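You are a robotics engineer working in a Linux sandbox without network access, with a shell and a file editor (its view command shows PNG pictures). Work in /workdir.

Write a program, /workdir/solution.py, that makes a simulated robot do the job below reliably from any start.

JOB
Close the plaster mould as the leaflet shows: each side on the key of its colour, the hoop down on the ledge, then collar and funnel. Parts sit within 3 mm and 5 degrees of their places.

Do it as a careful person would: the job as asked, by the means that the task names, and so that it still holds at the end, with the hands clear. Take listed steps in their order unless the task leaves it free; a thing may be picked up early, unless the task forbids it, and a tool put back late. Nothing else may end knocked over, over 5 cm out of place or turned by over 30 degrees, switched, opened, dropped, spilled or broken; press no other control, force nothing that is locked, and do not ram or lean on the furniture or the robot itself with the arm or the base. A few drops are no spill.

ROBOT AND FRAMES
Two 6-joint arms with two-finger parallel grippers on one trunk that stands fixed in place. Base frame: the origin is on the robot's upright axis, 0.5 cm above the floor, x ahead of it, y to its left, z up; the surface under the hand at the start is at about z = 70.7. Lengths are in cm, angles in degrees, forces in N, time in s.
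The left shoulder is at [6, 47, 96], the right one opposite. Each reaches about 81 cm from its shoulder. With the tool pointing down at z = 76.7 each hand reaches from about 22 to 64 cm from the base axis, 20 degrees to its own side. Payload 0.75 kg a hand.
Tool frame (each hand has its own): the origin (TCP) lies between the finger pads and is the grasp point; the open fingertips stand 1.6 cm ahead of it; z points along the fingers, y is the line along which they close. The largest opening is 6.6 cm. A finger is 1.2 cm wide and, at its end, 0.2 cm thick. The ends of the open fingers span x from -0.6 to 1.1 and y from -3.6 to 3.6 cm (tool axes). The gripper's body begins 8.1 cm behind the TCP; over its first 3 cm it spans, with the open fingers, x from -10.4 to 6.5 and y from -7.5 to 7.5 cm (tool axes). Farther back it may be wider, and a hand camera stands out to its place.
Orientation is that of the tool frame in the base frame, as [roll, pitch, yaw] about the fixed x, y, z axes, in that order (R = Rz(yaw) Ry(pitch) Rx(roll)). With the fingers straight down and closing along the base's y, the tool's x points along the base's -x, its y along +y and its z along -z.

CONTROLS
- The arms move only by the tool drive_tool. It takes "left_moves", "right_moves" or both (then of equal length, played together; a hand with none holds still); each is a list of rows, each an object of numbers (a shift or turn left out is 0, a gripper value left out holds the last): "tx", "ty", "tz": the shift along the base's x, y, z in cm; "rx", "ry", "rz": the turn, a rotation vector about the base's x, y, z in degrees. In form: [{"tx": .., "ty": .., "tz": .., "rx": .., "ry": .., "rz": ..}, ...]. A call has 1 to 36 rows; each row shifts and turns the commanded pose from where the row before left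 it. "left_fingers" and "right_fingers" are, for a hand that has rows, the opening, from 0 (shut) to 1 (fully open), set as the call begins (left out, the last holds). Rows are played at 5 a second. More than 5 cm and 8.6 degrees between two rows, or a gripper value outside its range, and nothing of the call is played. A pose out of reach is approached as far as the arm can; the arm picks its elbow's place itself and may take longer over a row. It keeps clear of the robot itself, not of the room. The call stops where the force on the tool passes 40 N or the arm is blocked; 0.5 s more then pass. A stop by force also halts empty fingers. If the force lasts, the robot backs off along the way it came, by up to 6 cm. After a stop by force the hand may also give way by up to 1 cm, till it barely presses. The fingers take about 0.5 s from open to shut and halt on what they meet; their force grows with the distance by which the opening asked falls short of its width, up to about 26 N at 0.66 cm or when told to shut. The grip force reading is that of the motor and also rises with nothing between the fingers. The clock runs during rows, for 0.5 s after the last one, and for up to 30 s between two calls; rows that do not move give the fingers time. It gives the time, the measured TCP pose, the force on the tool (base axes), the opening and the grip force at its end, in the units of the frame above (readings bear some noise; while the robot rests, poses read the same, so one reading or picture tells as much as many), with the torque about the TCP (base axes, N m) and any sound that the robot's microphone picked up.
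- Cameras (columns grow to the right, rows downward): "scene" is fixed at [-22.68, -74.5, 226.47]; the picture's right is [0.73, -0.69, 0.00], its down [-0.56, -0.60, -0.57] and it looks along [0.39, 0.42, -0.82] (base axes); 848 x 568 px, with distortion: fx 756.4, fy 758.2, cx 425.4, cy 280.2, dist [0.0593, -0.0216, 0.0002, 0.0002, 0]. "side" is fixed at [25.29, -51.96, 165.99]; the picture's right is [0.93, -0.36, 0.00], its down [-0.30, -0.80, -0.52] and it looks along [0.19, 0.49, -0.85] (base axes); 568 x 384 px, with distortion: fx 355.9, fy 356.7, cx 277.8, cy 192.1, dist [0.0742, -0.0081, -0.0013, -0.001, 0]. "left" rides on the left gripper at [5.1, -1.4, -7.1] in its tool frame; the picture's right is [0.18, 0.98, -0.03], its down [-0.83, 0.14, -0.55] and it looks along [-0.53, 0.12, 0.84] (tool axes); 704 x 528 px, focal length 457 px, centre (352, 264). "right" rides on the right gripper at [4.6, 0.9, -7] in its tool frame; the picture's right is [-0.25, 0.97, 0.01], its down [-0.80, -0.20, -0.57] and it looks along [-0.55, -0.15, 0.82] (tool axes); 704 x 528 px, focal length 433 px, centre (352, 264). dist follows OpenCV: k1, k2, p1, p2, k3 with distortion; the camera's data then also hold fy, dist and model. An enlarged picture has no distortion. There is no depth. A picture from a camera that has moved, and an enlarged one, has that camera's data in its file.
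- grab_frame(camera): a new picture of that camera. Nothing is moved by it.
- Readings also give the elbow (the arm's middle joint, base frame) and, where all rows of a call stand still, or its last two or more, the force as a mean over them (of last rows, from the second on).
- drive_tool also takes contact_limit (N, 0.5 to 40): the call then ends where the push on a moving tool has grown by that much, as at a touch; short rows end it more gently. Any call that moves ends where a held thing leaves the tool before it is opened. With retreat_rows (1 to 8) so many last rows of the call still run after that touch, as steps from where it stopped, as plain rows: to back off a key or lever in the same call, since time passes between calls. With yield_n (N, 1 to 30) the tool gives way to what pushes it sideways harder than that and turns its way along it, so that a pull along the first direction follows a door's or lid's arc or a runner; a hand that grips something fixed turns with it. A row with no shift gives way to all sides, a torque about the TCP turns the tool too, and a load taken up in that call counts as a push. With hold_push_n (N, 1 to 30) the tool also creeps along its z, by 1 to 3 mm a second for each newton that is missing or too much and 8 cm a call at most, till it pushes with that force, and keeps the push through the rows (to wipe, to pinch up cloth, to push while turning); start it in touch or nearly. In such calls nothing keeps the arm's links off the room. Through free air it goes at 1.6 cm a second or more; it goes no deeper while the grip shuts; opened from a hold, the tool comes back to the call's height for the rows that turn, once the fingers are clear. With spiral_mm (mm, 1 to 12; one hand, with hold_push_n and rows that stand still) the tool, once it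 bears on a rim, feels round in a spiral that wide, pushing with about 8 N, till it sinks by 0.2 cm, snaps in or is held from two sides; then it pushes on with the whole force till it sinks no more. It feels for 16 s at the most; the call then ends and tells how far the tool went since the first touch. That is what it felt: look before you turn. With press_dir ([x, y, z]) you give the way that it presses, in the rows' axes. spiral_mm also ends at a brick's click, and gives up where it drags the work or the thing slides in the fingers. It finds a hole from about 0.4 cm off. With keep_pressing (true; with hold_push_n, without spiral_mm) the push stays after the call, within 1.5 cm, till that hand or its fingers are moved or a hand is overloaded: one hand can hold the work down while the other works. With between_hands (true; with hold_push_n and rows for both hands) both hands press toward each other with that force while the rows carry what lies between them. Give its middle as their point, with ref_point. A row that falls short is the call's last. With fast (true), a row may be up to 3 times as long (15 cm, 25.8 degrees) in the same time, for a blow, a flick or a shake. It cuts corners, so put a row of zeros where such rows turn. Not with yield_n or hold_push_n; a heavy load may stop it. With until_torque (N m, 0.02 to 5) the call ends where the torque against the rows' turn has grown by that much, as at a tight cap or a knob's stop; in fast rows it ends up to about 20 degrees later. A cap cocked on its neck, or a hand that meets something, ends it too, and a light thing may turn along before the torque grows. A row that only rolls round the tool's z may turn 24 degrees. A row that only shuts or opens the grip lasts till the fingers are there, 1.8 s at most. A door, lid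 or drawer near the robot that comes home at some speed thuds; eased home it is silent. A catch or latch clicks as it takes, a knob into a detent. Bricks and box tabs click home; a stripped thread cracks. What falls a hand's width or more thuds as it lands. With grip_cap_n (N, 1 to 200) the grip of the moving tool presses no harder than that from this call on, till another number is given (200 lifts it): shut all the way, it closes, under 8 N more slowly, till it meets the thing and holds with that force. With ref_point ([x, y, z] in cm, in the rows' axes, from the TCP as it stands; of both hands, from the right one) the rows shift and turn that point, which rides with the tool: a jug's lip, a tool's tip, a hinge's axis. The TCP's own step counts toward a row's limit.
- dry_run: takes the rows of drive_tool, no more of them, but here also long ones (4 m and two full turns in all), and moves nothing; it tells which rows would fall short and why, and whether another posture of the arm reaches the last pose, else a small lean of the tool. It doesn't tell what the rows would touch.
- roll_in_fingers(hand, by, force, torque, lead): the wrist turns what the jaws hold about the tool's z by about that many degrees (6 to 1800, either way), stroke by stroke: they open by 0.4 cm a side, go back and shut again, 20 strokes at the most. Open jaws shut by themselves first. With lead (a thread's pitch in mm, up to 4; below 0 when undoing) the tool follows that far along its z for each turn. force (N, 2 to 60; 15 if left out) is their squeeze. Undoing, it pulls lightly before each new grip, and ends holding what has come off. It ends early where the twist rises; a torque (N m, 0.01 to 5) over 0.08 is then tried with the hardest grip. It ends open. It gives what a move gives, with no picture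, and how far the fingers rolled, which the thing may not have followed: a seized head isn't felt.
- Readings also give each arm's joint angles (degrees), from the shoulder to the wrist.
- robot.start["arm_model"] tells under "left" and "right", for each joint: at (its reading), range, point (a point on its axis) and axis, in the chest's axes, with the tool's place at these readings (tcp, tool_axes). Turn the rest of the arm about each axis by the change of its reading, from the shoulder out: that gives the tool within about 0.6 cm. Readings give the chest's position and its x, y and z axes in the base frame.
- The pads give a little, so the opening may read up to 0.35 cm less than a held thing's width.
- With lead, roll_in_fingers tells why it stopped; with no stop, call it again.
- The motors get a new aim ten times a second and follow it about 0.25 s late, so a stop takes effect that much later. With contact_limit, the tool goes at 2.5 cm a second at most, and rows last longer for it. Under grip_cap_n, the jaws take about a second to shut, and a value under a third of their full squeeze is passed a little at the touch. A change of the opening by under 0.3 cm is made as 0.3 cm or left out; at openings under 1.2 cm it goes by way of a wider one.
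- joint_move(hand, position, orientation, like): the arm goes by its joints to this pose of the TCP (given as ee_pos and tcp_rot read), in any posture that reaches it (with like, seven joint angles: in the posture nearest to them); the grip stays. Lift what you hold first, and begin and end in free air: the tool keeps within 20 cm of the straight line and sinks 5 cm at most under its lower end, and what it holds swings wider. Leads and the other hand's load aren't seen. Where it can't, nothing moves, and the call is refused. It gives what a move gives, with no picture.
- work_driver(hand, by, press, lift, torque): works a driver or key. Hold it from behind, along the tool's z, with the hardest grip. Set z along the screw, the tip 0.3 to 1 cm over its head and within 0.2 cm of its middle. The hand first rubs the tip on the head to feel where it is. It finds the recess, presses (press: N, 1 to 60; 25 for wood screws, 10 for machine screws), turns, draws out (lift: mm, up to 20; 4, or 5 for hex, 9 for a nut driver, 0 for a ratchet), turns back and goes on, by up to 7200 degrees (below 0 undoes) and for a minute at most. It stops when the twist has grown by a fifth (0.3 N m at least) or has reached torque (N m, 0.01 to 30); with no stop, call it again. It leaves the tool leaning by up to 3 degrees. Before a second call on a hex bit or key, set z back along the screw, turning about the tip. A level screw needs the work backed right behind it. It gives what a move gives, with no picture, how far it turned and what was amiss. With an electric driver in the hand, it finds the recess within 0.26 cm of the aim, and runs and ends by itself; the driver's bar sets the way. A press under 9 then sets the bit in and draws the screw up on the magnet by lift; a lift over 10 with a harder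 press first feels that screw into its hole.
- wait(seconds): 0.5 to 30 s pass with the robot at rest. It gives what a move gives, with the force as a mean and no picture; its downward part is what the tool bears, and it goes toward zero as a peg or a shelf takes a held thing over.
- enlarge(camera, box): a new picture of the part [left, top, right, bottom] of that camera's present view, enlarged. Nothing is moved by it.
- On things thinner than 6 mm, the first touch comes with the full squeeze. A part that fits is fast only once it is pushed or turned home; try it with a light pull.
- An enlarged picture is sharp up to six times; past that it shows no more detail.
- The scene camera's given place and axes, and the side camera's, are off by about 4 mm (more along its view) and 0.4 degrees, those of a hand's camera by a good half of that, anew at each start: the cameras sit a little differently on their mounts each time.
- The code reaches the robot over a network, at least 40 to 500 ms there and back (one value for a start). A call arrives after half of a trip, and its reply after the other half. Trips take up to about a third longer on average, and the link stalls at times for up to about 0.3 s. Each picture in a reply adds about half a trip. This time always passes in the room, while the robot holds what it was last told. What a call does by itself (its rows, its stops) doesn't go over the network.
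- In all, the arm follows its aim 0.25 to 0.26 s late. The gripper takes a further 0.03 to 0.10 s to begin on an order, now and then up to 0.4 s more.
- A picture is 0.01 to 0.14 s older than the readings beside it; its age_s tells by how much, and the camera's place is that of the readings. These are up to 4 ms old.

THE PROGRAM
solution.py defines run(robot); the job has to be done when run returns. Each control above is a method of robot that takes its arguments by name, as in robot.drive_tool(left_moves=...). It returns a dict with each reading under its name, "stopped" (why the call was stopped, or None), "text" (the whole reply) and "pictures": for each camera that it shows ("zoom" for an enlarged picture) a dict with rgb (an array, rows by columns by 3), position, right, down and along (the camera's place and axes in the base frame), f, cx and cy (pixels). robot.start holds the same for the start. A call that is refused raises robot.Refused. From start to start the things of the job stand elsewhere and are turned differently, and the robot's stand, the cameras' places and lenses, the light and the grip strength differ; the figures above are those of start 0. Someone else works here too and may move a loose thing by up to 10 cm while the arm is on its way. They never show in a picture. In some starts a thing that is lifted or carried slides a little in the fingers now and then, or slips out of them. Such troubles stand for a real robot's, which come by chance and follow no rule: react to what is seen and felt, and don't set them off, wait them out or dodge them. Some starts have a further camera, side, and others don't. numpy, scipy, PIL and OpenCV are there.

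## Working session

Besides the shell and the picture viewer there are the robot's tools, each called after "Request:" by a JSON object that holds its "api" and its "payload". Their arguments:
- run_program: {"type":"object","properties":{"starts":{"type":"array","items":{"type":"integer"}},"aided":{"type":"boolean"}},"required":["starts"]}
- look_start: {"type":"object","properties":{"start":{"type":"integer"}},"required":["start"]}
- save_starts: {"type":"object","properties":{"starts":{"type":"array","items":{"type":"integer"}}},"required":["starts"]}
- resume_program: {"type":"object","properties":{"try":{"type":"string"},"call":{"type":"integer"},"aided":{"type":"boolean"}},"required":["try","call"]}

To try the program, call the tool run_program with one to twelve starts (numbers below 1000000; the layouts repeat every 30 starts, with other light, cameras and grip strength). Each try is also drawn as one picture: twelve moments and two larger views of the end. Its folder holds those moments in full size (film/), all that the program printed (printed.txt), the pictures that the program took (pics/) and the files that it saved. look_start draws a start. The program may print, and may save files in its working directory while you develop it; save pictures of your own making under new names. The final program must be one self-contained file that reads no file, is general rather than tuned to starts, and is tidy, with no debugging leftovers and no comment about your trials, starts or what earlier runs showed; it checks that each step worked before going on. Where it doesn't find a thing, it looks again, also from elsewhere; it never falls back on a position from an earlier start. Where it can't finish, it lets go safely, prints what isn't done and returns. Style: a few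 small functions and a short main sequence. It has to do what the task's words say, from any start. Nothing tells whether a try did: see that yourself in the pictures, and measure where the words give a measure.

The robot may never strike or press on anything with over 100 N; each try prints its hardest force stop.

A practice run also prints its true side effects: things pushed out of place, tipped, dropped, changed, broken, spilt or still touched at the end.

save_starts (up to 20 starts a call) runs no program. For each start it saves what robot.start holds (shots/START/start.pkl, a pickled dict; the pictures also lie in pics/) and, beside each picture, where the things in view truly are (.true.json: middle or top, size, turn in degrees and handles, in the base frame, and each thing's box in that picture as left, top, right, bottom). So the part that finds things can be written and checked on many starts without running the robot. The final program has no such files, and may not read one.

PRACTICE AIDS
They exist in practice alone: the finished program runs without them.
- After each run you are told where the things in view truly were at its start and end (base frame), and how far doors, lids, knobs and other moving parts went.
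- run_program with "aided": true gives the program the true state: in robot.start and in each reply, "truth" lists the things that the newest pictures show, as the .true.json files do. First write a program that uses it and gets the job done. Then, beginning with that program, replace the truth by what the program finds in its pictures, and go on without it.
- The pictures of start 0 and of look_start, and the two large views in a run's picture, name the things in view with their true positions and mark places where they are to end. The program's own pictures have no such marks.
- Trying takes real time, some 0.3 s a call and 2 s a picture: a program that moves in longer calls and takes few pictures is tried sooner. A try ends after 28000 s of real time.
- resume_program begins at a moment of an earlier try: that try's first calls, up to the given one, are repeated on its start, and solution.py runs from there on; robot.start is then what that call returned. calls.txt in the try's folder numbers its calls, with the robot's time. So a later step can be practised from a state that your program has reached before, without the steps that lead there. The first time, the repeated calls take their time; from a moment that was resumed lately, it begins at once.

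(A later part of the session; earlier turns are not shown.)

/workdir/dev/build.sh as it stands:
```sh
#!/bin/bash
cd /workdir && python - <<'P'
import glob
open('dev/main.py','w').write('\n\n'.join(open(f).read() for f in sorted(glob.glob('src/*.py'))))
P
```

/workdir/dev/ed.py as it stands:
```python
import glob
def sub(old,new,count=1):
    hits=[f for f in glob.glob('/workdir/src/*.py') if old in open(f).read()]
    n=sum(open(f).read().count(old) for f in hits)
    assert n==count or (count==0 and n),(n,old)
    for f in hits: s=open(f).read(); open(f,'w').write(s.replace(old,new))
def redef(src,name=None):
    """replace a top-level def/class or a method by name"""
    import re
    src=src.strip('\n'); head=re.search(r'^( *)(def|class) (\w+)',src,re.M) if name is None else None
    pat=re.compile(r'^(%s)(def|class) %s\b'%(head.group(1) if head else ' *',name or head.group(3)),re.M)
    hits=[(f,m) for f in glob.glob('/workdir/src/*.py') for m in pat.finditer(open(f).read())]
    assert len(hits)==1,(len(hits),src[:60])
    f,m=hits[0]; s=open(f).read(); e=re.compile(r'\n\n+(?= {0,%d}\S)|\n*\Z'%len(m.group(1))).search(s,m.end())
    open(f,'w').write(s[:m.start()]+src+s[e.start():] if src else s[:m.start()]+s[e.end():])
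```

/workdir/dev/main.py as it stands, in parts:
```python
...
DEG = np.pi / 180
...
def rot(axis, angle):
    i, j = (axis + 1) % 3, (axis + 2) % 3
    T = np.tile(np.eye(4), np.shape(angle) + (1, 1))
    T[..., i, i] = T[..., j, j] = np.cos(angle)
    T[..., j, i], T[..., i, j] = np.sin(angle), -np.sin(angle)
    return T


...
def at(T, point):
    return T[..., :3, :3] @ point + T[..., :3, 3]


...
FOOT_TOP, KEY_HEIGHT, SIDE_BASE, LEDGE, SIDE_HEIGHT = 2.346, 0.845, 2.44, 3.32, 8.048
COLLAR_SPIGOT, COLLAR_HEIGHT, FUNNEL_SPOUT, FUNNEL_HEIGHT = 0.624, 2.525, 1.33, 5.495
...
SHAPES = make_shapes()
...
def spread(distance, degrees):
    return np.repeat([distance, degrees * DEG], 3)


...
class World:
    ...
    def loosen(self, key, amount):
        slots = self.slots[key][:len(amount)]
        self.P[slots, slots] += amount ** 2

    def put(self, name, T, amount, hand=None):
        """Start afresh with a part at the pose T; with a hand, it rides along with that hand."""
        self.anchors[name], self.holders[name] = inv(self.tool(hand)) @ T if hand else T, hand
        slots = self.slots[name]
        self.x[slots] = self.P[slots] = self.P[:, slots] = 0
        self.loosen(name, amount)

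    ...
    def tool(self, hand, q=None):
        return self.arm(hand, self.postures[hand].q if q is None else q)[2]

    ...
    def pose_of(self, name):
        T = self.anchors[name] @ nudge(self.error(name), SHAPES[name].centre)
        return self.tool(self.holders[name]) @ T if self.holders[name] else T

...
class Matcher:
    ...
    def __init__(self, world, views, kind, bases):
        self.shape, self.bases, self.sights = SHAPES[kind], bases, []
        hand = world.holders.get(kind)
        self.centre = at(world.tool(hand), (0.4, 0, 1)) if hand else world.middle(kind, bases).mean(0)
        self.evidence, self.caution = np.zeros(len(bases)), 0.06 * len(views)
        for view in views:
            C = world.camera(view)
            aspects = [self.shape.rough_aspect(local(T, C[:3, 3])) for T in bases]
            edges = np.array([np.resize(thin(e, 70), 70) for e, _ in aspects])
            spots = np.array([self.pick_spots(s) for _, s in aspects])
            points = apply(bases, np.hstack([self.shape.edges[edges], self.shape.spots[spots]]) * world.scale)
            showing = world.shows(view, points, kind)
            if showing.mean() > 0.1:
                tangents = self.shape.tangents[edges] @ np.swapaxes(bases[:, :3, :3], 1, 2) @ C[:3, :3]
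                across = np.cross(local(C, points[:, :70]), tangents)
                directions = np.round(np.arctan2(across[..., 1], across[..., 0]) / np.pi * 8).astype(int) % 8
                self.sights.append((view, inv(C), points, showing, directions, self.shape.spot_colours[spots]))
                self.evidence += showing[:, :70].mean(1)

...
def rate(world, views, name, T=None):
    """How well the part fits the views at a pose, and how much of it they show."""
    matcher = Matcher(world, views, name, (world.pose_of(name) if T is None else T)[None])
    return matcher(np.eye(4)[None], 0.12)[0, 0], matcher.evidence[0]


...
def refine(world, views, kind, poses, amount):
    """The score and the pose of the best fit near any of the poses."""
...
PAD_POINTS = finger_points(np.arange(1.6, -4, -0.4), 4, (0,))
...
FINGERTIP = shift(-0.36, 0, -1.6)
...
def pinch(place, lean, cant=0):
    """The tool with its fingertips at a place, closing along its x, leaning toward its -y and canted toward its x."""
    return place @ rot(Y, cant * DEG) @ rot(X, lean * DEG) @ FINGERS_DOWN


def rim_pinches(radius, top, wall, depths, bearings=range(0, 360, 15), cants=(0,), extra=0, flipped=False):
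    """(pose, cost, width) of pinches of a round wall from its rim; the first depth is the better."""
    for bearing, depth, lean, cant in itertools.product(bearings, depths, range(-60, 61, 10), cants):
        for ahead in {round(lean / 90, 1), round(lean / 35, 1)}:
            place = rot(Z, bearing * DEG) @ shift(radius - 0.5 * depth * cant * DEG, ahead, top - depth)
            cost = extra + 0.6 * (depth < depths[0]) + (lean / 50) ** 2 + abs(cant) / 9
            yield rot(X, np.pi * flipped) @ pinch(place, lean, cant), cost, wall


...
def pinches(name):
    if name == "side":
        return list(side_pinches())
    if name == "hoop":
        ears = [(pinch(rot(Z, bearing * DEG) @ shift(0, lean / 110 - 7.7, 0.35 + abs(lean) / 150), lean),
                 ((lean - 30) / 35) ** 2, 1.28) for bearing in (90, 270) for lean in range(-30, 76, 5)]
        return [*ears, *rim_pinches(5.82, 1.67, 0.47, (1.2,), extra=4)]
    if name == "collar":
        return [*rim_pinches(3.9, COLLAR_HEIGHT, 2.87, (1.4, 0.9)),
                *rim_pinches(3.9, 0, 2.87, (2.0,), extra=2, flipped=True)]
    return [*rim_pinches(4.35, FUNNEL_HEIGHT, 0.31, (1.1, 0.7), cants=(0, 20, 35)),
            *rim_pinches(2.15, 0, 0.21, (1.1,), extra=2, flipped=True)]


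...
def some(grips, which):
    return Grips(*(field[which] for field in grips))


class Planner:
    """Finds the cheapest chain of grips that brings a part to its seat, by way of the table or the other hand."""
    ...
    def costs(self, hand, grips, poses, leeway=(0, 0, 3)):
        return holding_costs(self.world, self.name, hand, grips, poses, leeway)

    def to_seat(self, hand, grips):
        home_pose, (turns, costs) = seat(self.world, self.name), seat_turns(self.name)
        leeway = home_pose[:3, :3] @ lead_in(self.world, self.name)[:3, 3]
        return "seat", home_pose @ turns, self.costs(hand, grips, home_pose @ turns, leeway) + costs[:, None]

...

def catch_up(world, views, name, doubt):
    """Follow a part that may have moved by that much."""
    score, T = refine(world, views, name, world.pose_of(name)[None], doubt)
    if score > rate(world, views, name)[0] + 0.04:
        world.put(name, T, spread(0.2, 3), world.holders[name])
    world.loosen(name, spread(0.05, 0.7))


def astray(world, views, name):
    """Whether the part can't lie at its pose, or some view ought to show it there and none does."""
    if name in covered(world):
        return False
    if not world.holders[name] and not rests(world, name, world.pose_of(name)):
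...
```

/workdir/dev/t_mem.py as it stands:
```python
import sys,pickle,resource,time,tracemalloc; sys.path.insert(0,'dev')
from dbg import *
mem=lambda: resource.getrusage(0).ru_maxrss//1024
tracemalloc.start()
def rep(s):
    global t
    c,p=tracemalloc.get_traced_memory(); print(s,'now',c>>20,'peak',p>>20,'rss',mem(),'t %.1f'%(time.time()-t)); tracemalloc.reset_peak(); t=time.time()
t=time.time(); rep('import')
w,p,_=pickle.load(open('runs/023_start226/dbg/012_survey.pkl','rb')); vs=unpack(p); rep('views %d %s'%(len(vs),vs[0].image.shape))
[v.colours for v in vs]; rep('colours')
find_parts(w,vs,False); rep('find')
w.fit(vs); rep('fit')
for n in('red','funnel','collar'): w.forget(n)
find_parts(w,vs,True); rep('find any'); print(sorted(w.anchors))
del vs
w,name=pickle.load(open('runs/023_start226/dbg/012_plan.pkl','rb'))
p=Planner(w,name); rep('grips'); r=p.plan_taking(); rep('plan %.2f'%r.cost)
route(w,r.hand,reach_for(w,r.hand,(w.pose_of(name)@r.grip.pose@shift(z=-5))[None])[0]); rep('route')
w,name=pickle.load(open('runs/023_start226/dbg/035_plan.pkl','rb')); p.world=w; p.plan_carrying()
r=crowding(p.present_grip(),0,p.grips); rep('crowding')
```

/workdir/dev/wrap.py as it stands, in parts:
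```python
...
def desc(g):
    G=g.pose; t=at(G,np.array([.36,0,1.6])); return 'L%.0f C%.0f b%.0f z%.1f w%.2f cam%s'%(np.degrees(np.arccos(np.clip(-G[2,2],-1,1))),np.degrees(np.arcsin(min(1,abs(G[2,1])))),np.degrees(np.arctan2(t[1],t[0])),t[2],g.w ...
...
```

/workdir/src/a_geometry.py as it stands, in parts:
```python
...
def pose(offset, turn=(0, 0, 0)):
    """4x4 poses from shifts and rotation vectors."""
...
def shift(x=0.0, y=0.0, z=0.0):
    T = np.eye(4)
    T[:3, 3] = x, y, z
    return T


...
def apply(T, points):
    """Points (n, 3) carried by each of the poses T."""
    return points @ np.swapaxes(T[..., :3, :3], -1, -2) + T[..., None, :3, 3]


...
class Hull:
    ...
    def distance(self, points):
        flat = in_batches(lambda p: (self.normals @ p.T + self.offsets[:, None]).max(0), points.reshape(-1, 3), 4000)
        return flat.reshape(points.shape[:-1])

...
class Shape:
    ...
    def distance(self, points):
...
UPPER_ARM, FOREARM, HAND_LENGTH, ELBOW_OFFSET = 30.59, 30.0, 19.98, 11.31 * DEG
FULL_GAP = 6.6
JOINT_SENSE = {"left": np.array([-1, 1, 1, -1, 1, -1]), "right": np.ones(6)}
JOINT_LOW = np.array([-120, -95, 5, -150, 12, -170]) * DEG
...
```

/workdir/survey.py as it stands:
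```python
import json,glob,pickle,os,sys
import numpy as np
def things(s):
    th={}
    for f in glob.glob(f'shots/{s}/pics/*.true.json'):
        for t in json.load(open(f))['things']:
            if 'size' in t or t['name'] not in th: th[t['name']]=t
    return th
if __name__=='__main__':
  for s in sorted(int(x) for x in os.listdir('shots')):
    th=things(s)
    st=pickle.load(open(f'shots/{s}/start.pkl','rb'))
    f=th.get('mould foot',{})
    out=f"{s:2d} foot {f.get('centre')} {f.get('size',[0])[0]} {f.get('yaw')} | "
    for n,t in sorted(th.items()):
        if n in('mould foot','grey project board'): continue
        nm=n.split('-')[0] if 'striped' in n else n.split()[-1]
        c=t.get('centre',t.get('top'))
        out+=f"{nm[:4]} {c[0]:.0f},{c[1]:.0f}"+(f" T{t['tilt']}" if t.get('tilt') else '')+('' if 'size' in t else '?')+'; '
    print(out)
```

```bash
cd /workdir; export OMP_NUM_THREADS=1 OPENBLAS_NUM_THREADS=1; python - <<'E'
import sys,pickle; sys.path.insert(0,'dev')
from dbg import *
def width(name,poses,wall,scale):
    poses=poses.copy(); poses[:,:3,3]*=scale; poses=poses@FINGERTIP; w=0
    for side in (1,-1):
        travel=np.full(len(poses),min(wall/2+1.5,2.6))
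        for _ in range(8):
            pads=(PAD_POINTS+travel[:,None,None]*(0,1,0))*(1,side,1); travel-=SHAPES[name].distance(apply(poses,pads)/scale).min(1)*.9
        w=w+travel
    return w-wall*scale
ah=np.arange(0,1.9,.3); print(ah)
for name,r,top,wall,deps in(('collar',3.9,COLLAR_HEIGHT,2.87,(1.4,.9)),('side',4.5,SIDE_HEIGHT,2,(2.2,1.4)),('funnel',4.35,FUNNEL_HEIGHT,.31,(1.1,.7))):
  for d in deps:
    for lean in (30,40,50,60):
        print(name,d,lean,width(name,np.array([pinch(shift(r,a,top-d),lean) for a in ah]),wall,1.05),round(lean/90,1),round(lean/35,1))
w,name=pickle.load(open('runs/023_start213/dbg/302_plan.pkl','rb')); import wrap; P=Planner(w,name)
a=P.costs('right',P.grips,w.pose_of(name)[None])[0]; b=P.to_seat('right',P.grips)[2].min(0); seen=set()
for i in np.argsort(a+b+P.grips.cost)[:200]:
    d=wrap.desc(some(P.grips,i)).split(); k=(d[0],d[3],d[4])
    if k not in seen and np.isfinite(a[i]+b[i]): seen.add(k); print(d,'%.1f %.1f %.1f'%(a[i],b[i],P.grips.cost[i]))
E
```

```text
[0.  0.3 0.6 0.9 1.2 1.5 1.8]
collar 1.4 30 [1.44 0.86 0.51 0.41 0.62 0.96 1.43] 0.3 0.9
collar 1.4 40 [3.7  2.73 2.21 1.35 0.76 0.87 1.36] 0.4 1.1
collar 1.4 50 [7.12 6.83 6.07 5.26 4.63 3.77 3.43] 0.6 1.4
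collar 1.4 60 [6.47 6.74 6.87 7.1  7.42 7.46 7.6 ] 0.7 1.7
collar 0.9 30 [0.53 0.28 0.25 0.42 0.62 0.96 1.43] 0.3 0.9
collar 0.9 40 [1.53 1.07 0.61 0.38 0.58 0.87 1.36] 0.4 1.1
collar 0.9 50 [3.99 3.59 2.85 2.15 1.88 1.1  1.23] 0.6 1.4
collar 0.9 60 [7.53 7.3  7.12 6.85 6.49 6.09 5.68] 0.7 1.7
side 2.2 30 [0.81 0.76 0.72 0.69 0.41 0.57 0.77] 0.3 0.9
side 2.2 40 [0.78 0.69 0.72 0.7  0.68 0.64 0.74] 0.4 1.1
side 2.2 50 [0.81 0.79 0.85 0.7  0.58 0.6  0.7 ] 0.6 1.4
side 2.2 60 [0.81 0.85 0.8  0.73 0.61 0.7  0.65] 0.7 1.7
side 1.4 30 [0.78 0.54 0.33 0.27 0.4  0.58 0.78] 0.3 0.9
side 1.4 40 [0.78 0.66 0.69 0.69 0.41 0.54 0.74] 0.4 1.1
side 1.4 50 [0.81 0.79 0.85 0.7  0.55 0.56 0.7 ] 0.6 1.4
side 1.4 60 [0.78 0.81 0.8  0.73 0.6  0.67 0.65] 0.7 1.7
funnel 1.1 30 [0.42 0.25 0.13 0.23 0.3  0.41 0.57] 0.3 0.9
funnel 1.1 40 [0.98 0.71 0.5  0.31 0.25 0.37 0.57] 0.4 1.1
funnel 1.1 50 [2.08 1.96 1.87 1.87 1.31 0.94 0.61] 0.6 1.4
funnel 1.1 60 [1.81 1.87 1.9  2.05 1.83 1.69 1.71] 0.7 1.7
funnel 0.7 30 [0.2  0.11 0.13 0.23 0.3  0.41 0.57] 0.3 0.9
funnel 0.7 40 [0.52 0.32 0.21 0.19 0.25 0.37 0.57] 0.4 1.1
funnel 0.7 50 [1.58 1.18 0.87 0.59 0.35 0.36 0.5 ] 0.6 1.4
funnel 0.7 60 [1.81 1.87 1.9  2.05 1.83 1.69 1.71] 0.7 1.7
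['L50', 'C0', 'b-130', 'z1.8', 'w3.85', 'cam-'] 0.0 1.2 5.6
['L50', 'C0', 'b-142', 'z1.8', 'w3.80', 'cam-'] 0.0 3.4 5.2
```

```bash
cd /workdir; export OMP_NUM_THREADS=1 OPENBLAS_NUM_THREADS=1; cat > /tmp/e.py <<'E'
import sys; sys.path.insert(0,'dev')
from ed import *
redef('''
def catch_up(world, views, name, doubt):
    """Follow a part that may have moved by that much; a held one may have swung farther between the fingertips."""
    poses, hand = world.pose_of(name)[None], world.holders[name]
    if hand and doubt[3] > 5 * DEG:
        tips = world.tool(hand) @ pose(PINCH_POINT)
        poses = tips @ rot(Y, np.array([-2, 0, 2]) * doubt[3]) @ inv(tips) @ poses
    score, T = refine(world, views, name, poses, doubt)
    if score > rate(world, views, name)[0] + 0.04:
        world.put(name, T, spread(0.2, 3), hand)
    world.loosen(name, spread(0.05, 0.7))
''')
sub("at(world.tool(hand), (0.4, 0, 1))","at(world.tool(hand), PINCH_POINT)")
sub("FULL_GAP = 6.6\n","FULL_GAP, PINCH_POINT = 6.6, (0.4, 0, 1)\n")
sub("0.6 * (depth < depths[0])","0.6 * depths.index(depth)")
sub("2.87, (1.4, 0.9))","2.87, (1.4, 0.9, 0.65))")
sub("the first depth is the better","the first depth is the best")
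E
python /tmp/e.py; dev/build.sh; (python dev/t_plan.py $(seq 0 14) > /tmp/p1.txt &  python dev/t_plan.py $(seq 15 29) > /tmp/p2.txt; wait); cat /tmp/p1.txt /tmp/p2.txt | cut -c1-250; python dev/t_mem.py | tail -3
```

```text
< truncated: earlier output is in /tmp/bash_jobs.1000/b78f97d64a44/stdout >
8) 2.6 lL35 |coll(2928) 1.5 rL30 |funn(6096) 1.2 rL30 33s
1: |red 0.9 rL20 |blue 6.8 lL30>TABLE lL40 |gree 13.3 lL60>TABLE rL50 |blac 1.3 rL20 |hoop 4.9 lL10>TABLE lL40 |coll 0.6 rL20 |funn 0.4 rL20 38s
2: |red 7.5 rL10>TABLE rL60 |blue 7.8 lL10>TABLE lL40 |gree 4.9 lL31/C6 |blac 9.1 rL10>TABLE lL40 |hoop 12.8 lL40>TABLE rL45 |coll 4.3 rL50 |funn 3.8 rL50 44s
3: |red 9.1 rL10>TABLE rL50 |blue 1.4 lL30 |gree 9.9 rL30>TABLE lL30 |blac 1.5 lL30 |hoop 0.6 lL35 |coll 3.9 rL50 |funn 4.2 rL50 29s
4: |red 0.3 rL0 |blue 2.2 rL12/C6 |gree 5.5 lL0>TABLE rL30 |blac 5.6 lL20>TABLE rL10 |hoop 5.6 lL15>TABLE rL30 |coll 0.3 rL10 |funn 0.2 rL0 47s
5: |red 1.8 rL40 |blue 13.3 rL90/C90>AIR lL30 |gree 1.0 rL30 |blac 8.3 rL20>TABLE lL30 |hoop 0.0 lL30 |coll 1.4 rL30 |funn 0.8 rL30 33s
6: |red 5.7 rL0>TABLE rL40 |blue 6.6 rL20>TABLE lL40 |gree 6.6 rL20>TABLE rL40 |blac 1.5 lL30 |hoop 0.9 lL35 |coll 1.7 rL40 |funn 1.2 rL40 52s
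7: |red 2.1 lL40 |blue 5.7 lL40 |gree 11.3 lL80>TABLE lL30 |blac 0.4 lL10 |hoop 0.0 lL30 |coll 7.8 rL40>TABLE lL20 |funn 5.3 rL30>TABLE lL20 69s
8: |red 1.3 rL10 |blue 8.3 rL0>TABLE lL40 |gree 4.2 rL50/C6 |blac 10.5 lL31/C6>TABLE rL10 |hoop 2.8 lL50 |coll 0.7 rL20 |funn 0.4 rL20 36s
9: |red 1.0 rL30 |blue 1.4 lL10 |gree 1.2 lL10 |blac 3.1 rL30 |hoop 0.0 lL35 |coll 1.3 rL30 |funn 0.7 rL30 5s
10: |red 5.2 lL60 |blue 6.6 rL10>TABLE lL10 |gree 0.9 rL20 |blac 0.4 lL10 |hoop 0.0 lL30 |coll 0.8 rL20 |funn 0.5 rL30 19s
11: |red 9.1 rL20>TABLE lL40/C6 |blue 1.0 lL30 |gree 0.9 lL10 |blac 7.1 lL10>TABLE lL20 |hoop 0.9 lL15 |coll 8.2 rL40>TABLE lL30 |funn 5.4 rL30>TABLE lL20 89s
12: |red 8.6 lL20>TABLE lL50/C6 |blue 0.5 lL10 |gree 3.1 rL60 |blac 10.6 rL60>TABLE lL10 |hoop 0.0 lL30 |coll 5.4 rL50 |funn 4.9 rL50 33s
13: |red 0.4 rL10 |blue 0.8 lL20 |gree 0.4 rL10 |blac 0.3 rL0 |hoop 0.0 lL25 |coll 0.3 rL10 |funn 0.2 rL0 8s
14: |red 5.8 rL21/C6 |blue 14.9 rL90/C90>AIR lL20 |gree 1.3 lL10 |blac 2.6 rL30 |hoop 0.5 lL25 |coll 1.4 rL30 |funn 0.7 rL30 16s
15: |red 7.8 rL10>TABLE rL40 |blue 10.7 lL40>TABLE lL60 |gree 7.6 lL20>TABLE rL50 |blac 5.9 rL40/C6 |hoop 9.9 lL15>TABLE lL55 |coll 1.8 rL40 |funn 1.2 rL40 47s
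16: |red 23.6 rL90/C90>AIR lL10>TABLE rL60 |blue 9.3 lL50/C6 |gree 5.0 lL31/C6 |blac 10.4 rL40>TABLE lL40 |hoop 1.4 lL35 |coll 8.4 rL20>TABLE lL40 |funn 6.3 rL20>TABLE lL40 95s
17: |red 8.4 lL10>TABLE rL50 |blue 2.0 lL40 |gree 7.2 rL20>TABLE rL40 |blac 1.0 lL20 |hoop 0.1 lL30 |coll 2.3 rL40 |funn 1.9 rL50 34s
18: |red 1.7 rL30 |blue 0.9 lL20 |gree 1.2 lL20 |blac 7.1 rL20>TABLE lL30 |hoop 0.0 lL35 |coll 1.7 rL40 |funn 1.2 rL40 20s
19: |red 2.1 rL50 |blue 5.6 lL80 |gree 2.8 rL50 |blac 8.1 lL0>TABLE lL30 |hoop 0.7 lL35 |coll 3.4 rL50 |funn 2.1 rL50 17s
20: |red 1.1 rL20 |blue 1.2 lL30 |gree 13.7 lL90>AIR rL20 |blac 6.2 lL20>TABLE lL30 |hoop 0.2 lL30 |coll 0.7 rL20 |funn 0.3 rL20 37s
21: |red 1.7 rL40 |blue 6.3 rL10>TABLE lL40 |gree 4.2 lL31/C6 |blac 2.8 lL30 |hoop 2.8 lL50 |coll 1.8 rL40 |funn 1.9 rL50 18s
22: |red 5.2 lL0>TABLE rL20 |blue 2.5 lL21/C6 |gree 0.4 rL10 |blac 0.3 rL0 |hoop 0.6 lL25 |coll 0.3 rL10 |funn 0.2 rL0 26s
23: |red 0.4 rL10 |blue 6.2 rL31/C6 |gree 0.7 rL10 |blac 1.3 lL30 |hoop 0.0 lL30 |coll 0.3 rL0 |funn 0.2 rL0 7s
24: |red 0.8 rL20 |blue 2.5 lL30 |gree 1.4 lL20 |blac 1.7 rL12/C6 |hoop 0.0 lL30 |coll 0.7 rL20 |funn 0.6 rL20 4s
25: |red 7.1 lL10>TABLE rL20 |blue 0.5 lL10 |gree 0.8 rL20 |blac 13.7 rL90/C90>AIR lL10 |hoop 0.0 lL30 |coll 0.7 rL20 |funn 0.6 rL20 34s
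26: |red 9.9 rL50>TABLE rL20 |blue 5.9 rL60 |gree 12.9 lL100>AIR rL20 |blac 1.7 rL20 |hoop 6.2 lL20>TABLE rL40 |coll 0.7 rL20 |funn 0.3 rL20 36s
27: |red 1.0 rL20 |blue 1.3 lL30 |gree 4.0 lL21/C6 |blac 5.4 rL30 |hoop 1.0 lL40 |coll 1.0 rL20 |funn 0.6 rL30 6s
28: |red 2.8 rL40 |blue 10.0 lL30>TABLE lL50 |gree 7.9 lL10>TABLE rL40 |blac 12.7 rL30>TABLE lL50 |hoop 9.4 lL20>AIR rL40 |coll 1.7 rL40 |funn 1.1 rL40 50s
29: |red 7.3 lL10>TABLE rL30 |blue 8.0 rL10>TABLE lL50 |gree 4.2 rL50/C6 |blac 20.2 lL90/C90>AIR rL12/C6 |hoop 0.7 lL40 |coll 1.4 rL30 |funn 0.6 rL30 54s
Still running in the background as job /tmp/bash_jobs.1000/b78f97d64a44 (pid 13686).
```

```bash
while [ ! -f /tmp/bash_jobs.1000/b78f97d64a44/rc ]; do sleep 3; done; tail -3 /tmp/bash_jobs.1000/b78f97d64a44/stdout
```

```text
plan 23.85 now 8 peak 64 rss 353 t 17.3
route now 8 peak 10 rss 353 t 0.0
crowding now 8 peak 91 rss 353 t 1.2
```

Request:
{"api": "run_program", "payload": {"starts": [244,245,247,250,253,255,256,257]}}

```text
start 244: the program ran to its end; ended at 660 s after 377 calls; force stops 0; side effects: none; picture: runs/024_start244/film.png
truly, at the start (base frame, cm): red-striped mould side middle [38.3, -18.2, 76.0], turned -36.0 degrees; blue-striped mould side middle [37.6, -33.3, 76.0], turned 93.0 degrees; green-striped mould side middle [42.8, 11.9, 76.0], turned -26.0 degrees; black-striped mould side middle [54.8, 6.8, 76.0], turned 12.0 degrees; mould hoop middle [57.5, 23.7, 72.8], turned -14.0 degrees; mould collar middle [52.6, -38.1, 73.2], turned -4.0 degrees; slip funnel middle [37.1, -48.8, 74.7], turned -32.0 degrees; mould foot middle [50.6, -14.2, 73.6], turned -95.0 degrees; grey project board middle [50.6, -14.2, 71.4], turned -95.0 degrees; leaflet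 middle [75.8, -18.0, 84.1], turned -95.0 degrees; middle desk unit top drawer middle [45.5, -13.3, 59.9], slid to 0.0 (shut 0.0, open 31.3)
truly, at the end (base frame, cm): red-striped mould side middle [53.3, -17.4, 78.5], turned -50.0 degrees; blue-striped mould side middle [53.8, -11.4, 78.5], turned 40.0 degrees; green-striped mould side middle [47.9, -11.0, 78.5], turned 130.0 degrees; black-striped mould side middle [47.4, -16.9, 78.5], turned -140.0 degrees; mould hoop middle [50.6, -14.1, 78.7], turned 175.0 degrees; mould collar middle [50.6, -14.0, 83.3], turned 172.0 degrees; slip funnel middle [50.5, -14.1, 86.1], turned -89.0 degrees; mould foot middle [50.6, -14.2, 73.6], turned -95.0 degrees; grey project board middle [50.6, -14.2, 71.4], turned -95.0 degrees
truly, parts that move: middle desk unit top drawer slides from 0 (shut) to 313 (open) mm: 0 at the start, 0 to 0 on the way, 0 at the end; middle desk unit second drawer slides from 0 (shut) to 313 (open) mm: 0 at the start, 0 to 0 on the way, 0 at the end; middle desk unit third drawer slides from 0 (shut) to 313 (open) mm: 0 at the start, 0 to 0 on the way, 0 at the end; middle desk unit fourth drawer slides from 0 (shut) to 313 (open) mm: 0 at the start, 0 to 0 on the way, 0 at the end; left desk unit second drawer slides from 0 (shut) to 313 (open) mm: 0 at the start, 0 to 0 on the way, 0 at the end; left desk unit third drawer slides from 0 (shut) to 313 (open) mm: 0 at the start, 0 to 0 on the way, 0 at the end
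The mould is closed.
calls 377 pics 214 real 1218 cpu 190 setbacks 0

start 245: the program ran to its end; ended at 497 s after 338 calls; force stops 0; side effects: none; picture: runs/024_start245/film.png
truly, at the start (base frame, cm): red-striped mould side middle [43.4, 13.9, 75.7], turned 6.0 degrees; blue-striped mould side middle [35.1, -2.1, 72.3], turned -172.0 degrees; green-striped mould side middle [45.9, -20.1, 75.7], turned 52.0 degrees; black-striped mould side middle [62.5, -16.3, 75.7], turned 90.0 degrees; mould hoop middle [50.7, 34.5, 72.3], turned 163.0 degrees; mould collar middle [62.4, -35.2, 72.8], turned 151.0 degrees; slip funnel middle [46.1, -35.3, 74.4], turned -79.0 degrees; mould foot middle [53.9, 0.7, 73.2], turned -83.0 degrees; grey project board middle [53.9, 0.7, 70.9], turned -83.0 degrees; middle desk unit top drawer middle [48.7, 0.6, 59.4], slid to 0.0 (shut 0.0, open 31.3); leaflet middle [80.1, 4.8, 83.6], turned -93.0 degrees
truly, at the end (base frame, cm): red-striped mould side middle [57.3, -2.0, 78.4], turned -38.0 degrees; blue-striped mould side middle [56.6, 4.0, 78.4], turned 52.0 degrees; green-striped mould side middle [50.6, 3.3, 78.4], turned 141.0 degrees; black-striped mould side middle [51.2, -2.8, 78.4], turned -129.0 degrees; mould hoop middle [53.9, 0.6, 78.5], turned -174.0 degrees; mould collar middle [53.8, 0.5, 83.3], turned 153.0 degrees; slip funnel middle [53.8, 0.6, 86.2], turned 10.0 degrees; mould foot middle [53.9, 0.7, 73.2], turned -84.0 degrees; grey project board middle [53.9, 0.7, 70.9], turned -83.0 degrees
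truly, parts that move: middle desk unit top drawer slides from 0 (shut) to 313 (open) mm: 0 at the start, 0 to 0 on the way, 0 at the end; middle desk unit second drawer slides from 0 (shut) to 313 (open) mm: 0 at the start, 0 to 0 on the way, 0 at the end; middle desk unit third drawer slides from 0 (shut) to 313 (open) mm: 48.9 at the start, 48.9 to 48.9 on the way, 48.9 at the end; middle desk unit fourth drawer slides from 0 (shut) to 313 (open) mm: 0 at the start, 0 to 0 on the way, 0 at the end; left desk unit top drawer slides from 0 (shut) to 313 (open) mm: 29.7 at the start, 29.7 to 29.7 on the way, 29.7 at the end; left desk unit second drawer slides from 0 (shut) to 313 (open) mm: 46.3 at the start, 46.3 to 46.3 on the way, 46.3 at the end
The mould is closed.
calls 338 pics 202 real 976 cpu 150 setbacks 0

start 247: the program ran to its end; ended at 2685 s after 969 calls; force stops 0; side effects: none; picture: runs/024_start247/film.png
truly, at the start (base frame, cm): red-striped mould side middle [48.4, -10.2, 76.5], turned -90.0 degrees; blue-striped mould side middle [64.4, 8.6, 76.5], turned 80.0 degrees; green-striped mould side middle [35.8, 25.8, 73.3], turned -61.0 degrees; black-striped mould side middle [63.4, 37.9, 76.5], turned -122.0 degrees; mould hoop middle [41.1, 37.2, 73.0], turned 123.0 degrees; mould collar middle [62.0, -6.5, 73.7], turned -75.0 degrees; slip funnel middle [58.7, -23.8, 74.2], turned -70.0 degrees; mould foot middle [57.7, 19.0, 74.0], turned -85.0 degrees; grey project board middle [57.7, 19.0, 71.9], turned -85.0 degrees; leaflet middle [83.4, 29.2, 84.6], turned -79.0 degrees; middle desk unit top drawer middle [52.5, 19.1, 60.4], slid to 0.0 (shut 0.0, open 31.3)
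truly, at the end (base frame, cm): red-striped mould side middle [50.3, 0.3, 76.5], turned -78.0 degrees; blue-striped mould side middle [60.7, 22.5, 79.0], turned 48.0 degrees; green-striped mould side middle [35.8, 25.8, 73.3], turned -61.0 degrees; black-striped mould side middle [63.4, 37.9, 76.5], turned -122.0 degrees; mould hoop middle [41.1, 37.2, 73.0], turned 123.0 degrees; mould collar middle [62.1, -6.5, 73.7], turned -75.0 degrees; slip funnel middle [58.7, -23.8, 74.2], turned -70.0 degrees; mould foot middle [58.0, 19.1, 74.0], turned -84.0 degrees; grey project board middle [57.8, 19.0, 71.9], turned -85.0 degrees
truly, parts that move: middle desk unit top drawer slides from 0 (shut) to 313 (open) mm: 0 at the start, 0 to 0 on the way, 0 at the end; middle desk unit second drawer slides from 0 (shut) to 313 (open) mm: 34.6 at the start, 34.6 to 34.6 on the way, 34.6 at the end; middle desk unit third drawer slides from 0 (shut) to 313 (open) mm: 0 at the start, 0 to 0 on the way, 0 at the end
Setback: the green part isn't where it was expected
Setback: not every part was found
Setback: not every part was found
Setback: the red part doesn't go down
Setback: the left arm didn't get there: stopped in row 6 (left hand): the held thing left the tool; the commanded pose is now the measured one
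Setback: not every part was found
Setback: not every part was found
Setback: not every part was found
Setback: not every part was found
Setback: not every part was found
Setback: not every part was found
Setback: not every part was found
Setback: not every part was found
Setback: not every part was found
Not seen in place: red, green, black, hoop, collar, funnel
calls 969 pics 442 real 4218 cpu 1960 setbacks 15

start 250: the program ran to its end; ended at 429 s after 329 calls; force stops 0; side effects: none; picture: runs/024_start250/film.png
truly, at the start (base frame, cm): red-striped mould side middle [50.6, 16.3, 76.8], turned -152.0 degrees; blue-striped mould side middle [52.0, -11.2, 76.8], turned -91.0 degrees; green-striped mould side middle [36.9, -12.6, 76.8], turned 102.0 degrees; black-striped mould side middle [38.1, 14.6, 76.8], turned 153.0 degrees; mould hoop middle [38.3, 33.6, 73.4], turned -14.0 degrees; mould collar middle [50.3, -21.3, 73.9], turned -79.0 degrees; slip funnel middle [47.9, -34.2, 75.5], turned -176.0 degrees; mould foot middle [46.6, 3.2, 74.2], turned -85.0 degrees; grey project board middle [46.6, 3.2, 72.0], turned -85.0 degrees; middle desk unit top drawer middle [41.4, 3.2, 60.5], slid to 0.0 (shut 0.0, open 31.3); leaflet middle [71.8, 9.9, 84.7], turned -92.0 degrees
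truly, at the end (base frame, cm): red-striped mould side middle [50.0, 0.4, 79.4], turned -39.0 degrees; blue-striped mould side middle [49.4, 6.5, 79.4], turned 51.0 degrees; green-striped mould side middle [43.3, 6.0, 79.4], turned 141.0 degrees; black-striped mould side middle [43.9, -0.1, 79.4], turned -130.0 degrees; mould hoop middle [46.8, 3.1, 79.6], turned -174.0 degrees; mould collar middle [46.7, 3.2, 84.4], turned -142.0 degrees; slip funnel middle [46.6, 3.3, 87.3], turned -20.0 degrees; mould foot middle [46.6, 3.2, 74.2], turned -85.0 degrees; grey project board middle [46.6, 3.2, 72.0], turned -85.0 degrees
truly, parts that move: middle desk unit top drawer slides from 0 (shut) to 313 (open) mm: 0 at the start, 0 to 0 on the way, 0 at the end; middle desk unit second drawer slides from 0 (shut) to 313 (open) mm: 0 at the start, 0 to 0 on the way, 0 at the end; middle desk unit third drawer slides from 0 (shut) to 313 (open) mm: 0 at the start, 0 to 0 on the way, 0 at the end; middle desk unit fourth drawer slides from 0 (shut) to 313 (open) mm: 34.6 at the start, 34.6 to 34.6 on the way, 34.6 at the end
Setback: the collar part isn't where it was expected
The mould is closed.
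calls 329 pics 191 real 882 cpu 147 setbacks 1

start 253: the program ran to its end; ended at 524 s after 356 calls; force stops 0; side effects: none; picture: runs/024_start253/film.png
truly, at the start (base frame, cm): red-striped mould side middle [36.3, -17.7, 76.8], turned -153.0 degrees; blue-striped mould side middle [47.1, 6.4, 76.8], turned 80.0 degrees; green-striped mould side middle [34.5, -1.6, 76.8], turned -150.0 degrees; black-striped mould side middle [47.5, -19.3, 76.8], turned -151.0 degrees; mould hoop middle [50.5, 26.5, 73.6], turned 4.0 degrees; mould collar middle [49.1, -29.6, 74.0], turned 127.0 degrees; slip funnel middle [34.7, -30.2, 75.5], turned -121.0 degrees; mould foot middle [45.8, -4.3, 74.4], turned -95.0 degrees; grey project board middle [45.8, -4.3, 72.3], turned -95.0 degrees
truly, at the end (base frame, cm): red-striped mould side middle [48.5, -7.3, 79.2], turned -50.0 degrees; blue-striped mould side middle [48.9, -1.7, 79.2], turned 40.0 degrees; green-striped mould side middle [43.3, -1.1, 79.2], turned 129.0 degrees; black-striped mould side middle [42.8, -6.8, 79.2], turned -140.0 degrees; mould hoop middle [45.8, -4.4, 79.3], turned -6.0 degrees; mould collar middle [45.8, -4.2, 83.8], turned 127.0 degrees; slip funnel middle [45.8, -4.1, 86.4], turned -13.0 degrees; mould foot middle [45.8, -4.2, 74.4], turned -95.0 degrees; grey project board middle [45.8, -4.2, 72.3], turned -95.0 degrees
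truly, parts that move: middle desk unit top drawer slides from 0 (shut) to 313 (open) mm: 0 at the start, 0 to 0 on the way, 0 at the end; middle desk unit second drawer slides from 0 (shut) to 313 (open) mm: 0 at the start, 0 to 0 on the way, 0 at the end; middle desk unit third drawer slides from 0 (shut) to 313 (open) mm: 0 at the start, 0 to 0 on the way, 0 at the end; middle desk unit fourth drawer slides from 0 (shut) to 313 (open) mm: 30 at the start, 30 to 30 on the way, 30 at the end
Setback: the left arm didn't get there: stopped in row 6 (left hand): the held thing left the tool; the commanded pose is now the measured one
Setback: the funnel part has moved
The mould is closed.
calls 356 pics 193 real 980 cpu 142 setbacks 3

start 255: the program ran to its end; ended at 709 s after 444 calls; force stops 0; side effects: none; picture: runs/024_start255/film.png
truly, at the start (base frame, cm): red-striped mould side middle [50.8, -15.8, 76.1], turned 135.0 degrees; blue-striped mould side middle [66.5, 9.5, 76.1], turned -96.0 degrees; green-striped mould side middle [49.9, 30.3, 76.1], turned -81.0 degrees; black-striped mould side middle [55.4, -40.7, 76.1], turned -79.0 degrees; mould hoop middle [62.0, 31.1, 73.0], turned -6.0 degrees; mould collar middle [68.6, -41.4, 73.2], turned 97.0 degrees; slip funnel middle [54.2, -31.5, 74.9], turned 153.0 degrees; mould foot middle [61.4, -3.3, 73.7], turned -84.0 degrees; grey project board middle [61.4, -3.3, 71.6], turned -84.0 degrees
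truly, at the end (base frame, cm): red-striped mould side middle [64.6, -5.9, 78.6], turned -39.0 degrees; blue-striped mould side middle [63.9, -0.2, 78.6], turned 52.0 degrees; green-striped mould side middle [58.2, -0.8, 78.6], turned 141.0 degrees; black-striped mould side middle [58.8, -6.5, 78.6], turned -129.0 degrees; mould hoop middle [61.4, -3.4, 78.7], turned 7.0 degrees; mould collar middle [61.4, -3.4, 83.2], turned 169.0 degrees; slip funnel middle [61.4, -3.3, 85.9], turned 92.0 degrees; mould foot middle [61.3, -3.4, 73.7], turned -84.0 degrees; grey project board middle [61.4, -3.3, 71.6], turned -84.0 degrees
truly, parts that move: middle desk unit top drawer slides from 0 (shut) to 313 (open) mm: 0 at the start, 0 to 0 on the way, 0 at the end; middle desk unit second drawer slides from 0 (shut) to 313 (open) mm: 42.5 at the start, 42.5 to 42.5 on the way, 42.5 at the end; left desk unit second drawer slides from 0 (shut) to 313 (open) mm: 46.1 at the start, 46.1 to 46.1 on the way, 46.1 at the end
Setback: the left arm didn't get there: stopped in row 7 (left hand): the held thing left the tool; the commanded pose is now the measured one
The mould is closed.
calls 444 pics 247 real 1267 cpu 216 setbacks 2

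start 256: the program ran to its end; ended at 775 s after 426 calls; force stops 0; side effects: none; picture: runs/024_start256/film.png
truly, at the start (base frame, cm): red-striped mould side middle [46.4, -11.9, 73.3], turned 149.0 degrees; blue-striped mould side middle [65.9, 20.3, 76.5], turned 145.0 degrees; green-striped mould side middle [48.4, 15.4, 76.5], turned 167.0 degrees; black-striped mould side middle [67.2, -8.6, 76.5], turned 91.0 degrees; mould hoop middle [59.5, 40.1, 73.4], turned 161.0 degrees; mould collar middle [62.6, -19.2, 73.8], turned 168.0 degrees; slip funnel middle [60.1, -34.6, 74.2], turned -69.0 degrees; mould foot middle [61.5, 6.1, 74.2], turned -83.0 degrees; grey project board middle [61.5, 6.1, 72.1], turned -83.0 degrees
truly, at the end (base frame, cm): red-striped mould side middle [64.8, 3.7, 79.0], turned -38.0 degrees; blue-striped mould side middle [64.0, 9.3, 79.0], turned 52.0 degrees; green-striped mould side middle [58.4, 8.6, 79.0], turned 141.0 degrees; black-striped mould side middle [59.2, 3.0, 79.0], turned -127.0 degrees; mould hoop middle [61.7, 6.1, 79.1], turned 7.0 degrees; mould collar middle [61.6, 6.1, 83.5], turned -178.0 degrees; slip funnel middle [61.6, 6.2, 86.2], turned -77.0 degrees; mould foot middle [61.6, 6.2, 74.2], turned -83.0 degrees; grey project board middle [61.6, 6.2, 72.1], turned -83.0 degrees
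truly, parts that move: middle desk unit top drawer slides from 0 (shut) to 313 (open) mm: 0 at the start, 0 to 0 on the way, 0 at the end; middle desk unit second drawer slides from 0 (shut) to 313 (open) mm: 0 at the start, 0 to 0 on the way, 0 at the end; middle desk unit third drawer slides from 0 (shut) to 313 (open) mm: 0 at the start, 0 to 0 on the way, 0 at the end; middle desk unit fourth drawer slides from 0 (shut) to 313 (open) mm: 0 at the start, 0 to 0 on the way, 0 at the end; left desk unit top drawer slides from 0 (shut) to 313 (open) mm: 0 at the start, 0 to 0 on the way, 0 at the end
The mould is closed.
calls 426 pics 231 real 1352 cpu 220 setbacks 0

start 257: the program ran to its end; ended at 462 s after 324 calls; force stops 0; side effects: none; picture: runs/024_start257/film.png
truly, at the start (base frame, cm): red-striped mould side middle [60.0, 22.8, 76.4], turned 100.0 degrees; blue-striped mould side middle [43.4, -11.3, 76.4], turned -30.0 degrees; green-striped mould side middle [58.2, -9.1, 76.4], turned -27.0 degrees; black-striped mould side middle [47.2, 20.7, 76.4], turned -82.0 degrees; mould hoop middle [53.0, 43.7, 73.2], turned 162.0 degrees; mould collar middle [58.4, -22.4, 73.6], turned 174.0 degrees; slip funnel middle [45.7, -37.1, 74.0], turned 117.0 degrees; mould foot middle [55.0, 5.4, 73.9], turned -91.0 degrees; grey project board middle [55.0, 5.4, 71.7], turned -91.0 degrees; middle desk unit top drawer middle [44.9, 6.1, 60.2], slid to 5.02 (shut 0.0, open 31.3)
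truly, at the end (base frame, cm): red-striped mould side middle [57.9, 2.4, 78.9], turned -46.0 degrees; blue-striped mould side middle [58.1, 8.3, 78.9], turned 44.0 degrees; green-striped mould side middle [52.2, 8.5, 78.9], turned 133.0 degrees; black-striped mould side middle [52.0, 2.5, 78.9], turned -137.0 degrees; mould hoop middle [55.1, 5.3, 79.0], turned 178.0 degrees; mould collar middle [55.1, 5.4, 83.6], turned -171.0 degrees; slip funnel middle [55.1, 5.4, 86.4], turned -128.0 degrees; mould foot middle [55.0, 5.4, 73.9], turned -91.0 degrees; grey project board middle [55.0, 5.4, 71.7], turned -91.0 degrees
truly, parts that move: middle desk unit top drawer slides from 0 (shut) to 313 (open) mm: 50.2 at the start, 50.2 to 50.2 on the way, 50.2 at the end; middle desk unit second drawer slides from 0 (shut) to 313 (open) mm: 0 at the start, 0 to 0 on the way, 0 at the end; middle desk unit third drawer slides from 0 (shut) to 313 (open) mm: 0 at the start, 0 to 0 on the way, 0 at the end; left desk unit top drawer slides from 0 (shut) to 313 (open) mm: 26.8 at the start, 26.8 to 26.8 on the way, 26.8 at the end; left desk unit second drawer slides from 0 (shut) to 313 (open) mm: 0 at the start, 0 to 0 on the way, 0 at the end; left desk unit third drawer slides from 0 (shut) to 313 (open) mm: 0 at the start, 0 to 0 on the way, 0 at the end; left desk unit fourth drawer slides from 0 (shut) to 313 (open) mm: 0 at the start, 0 to 0 on the way, 0 at the end
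The mould is closed.
calls 324 pics 185 real 865 cpu 140 setbacks 0
```

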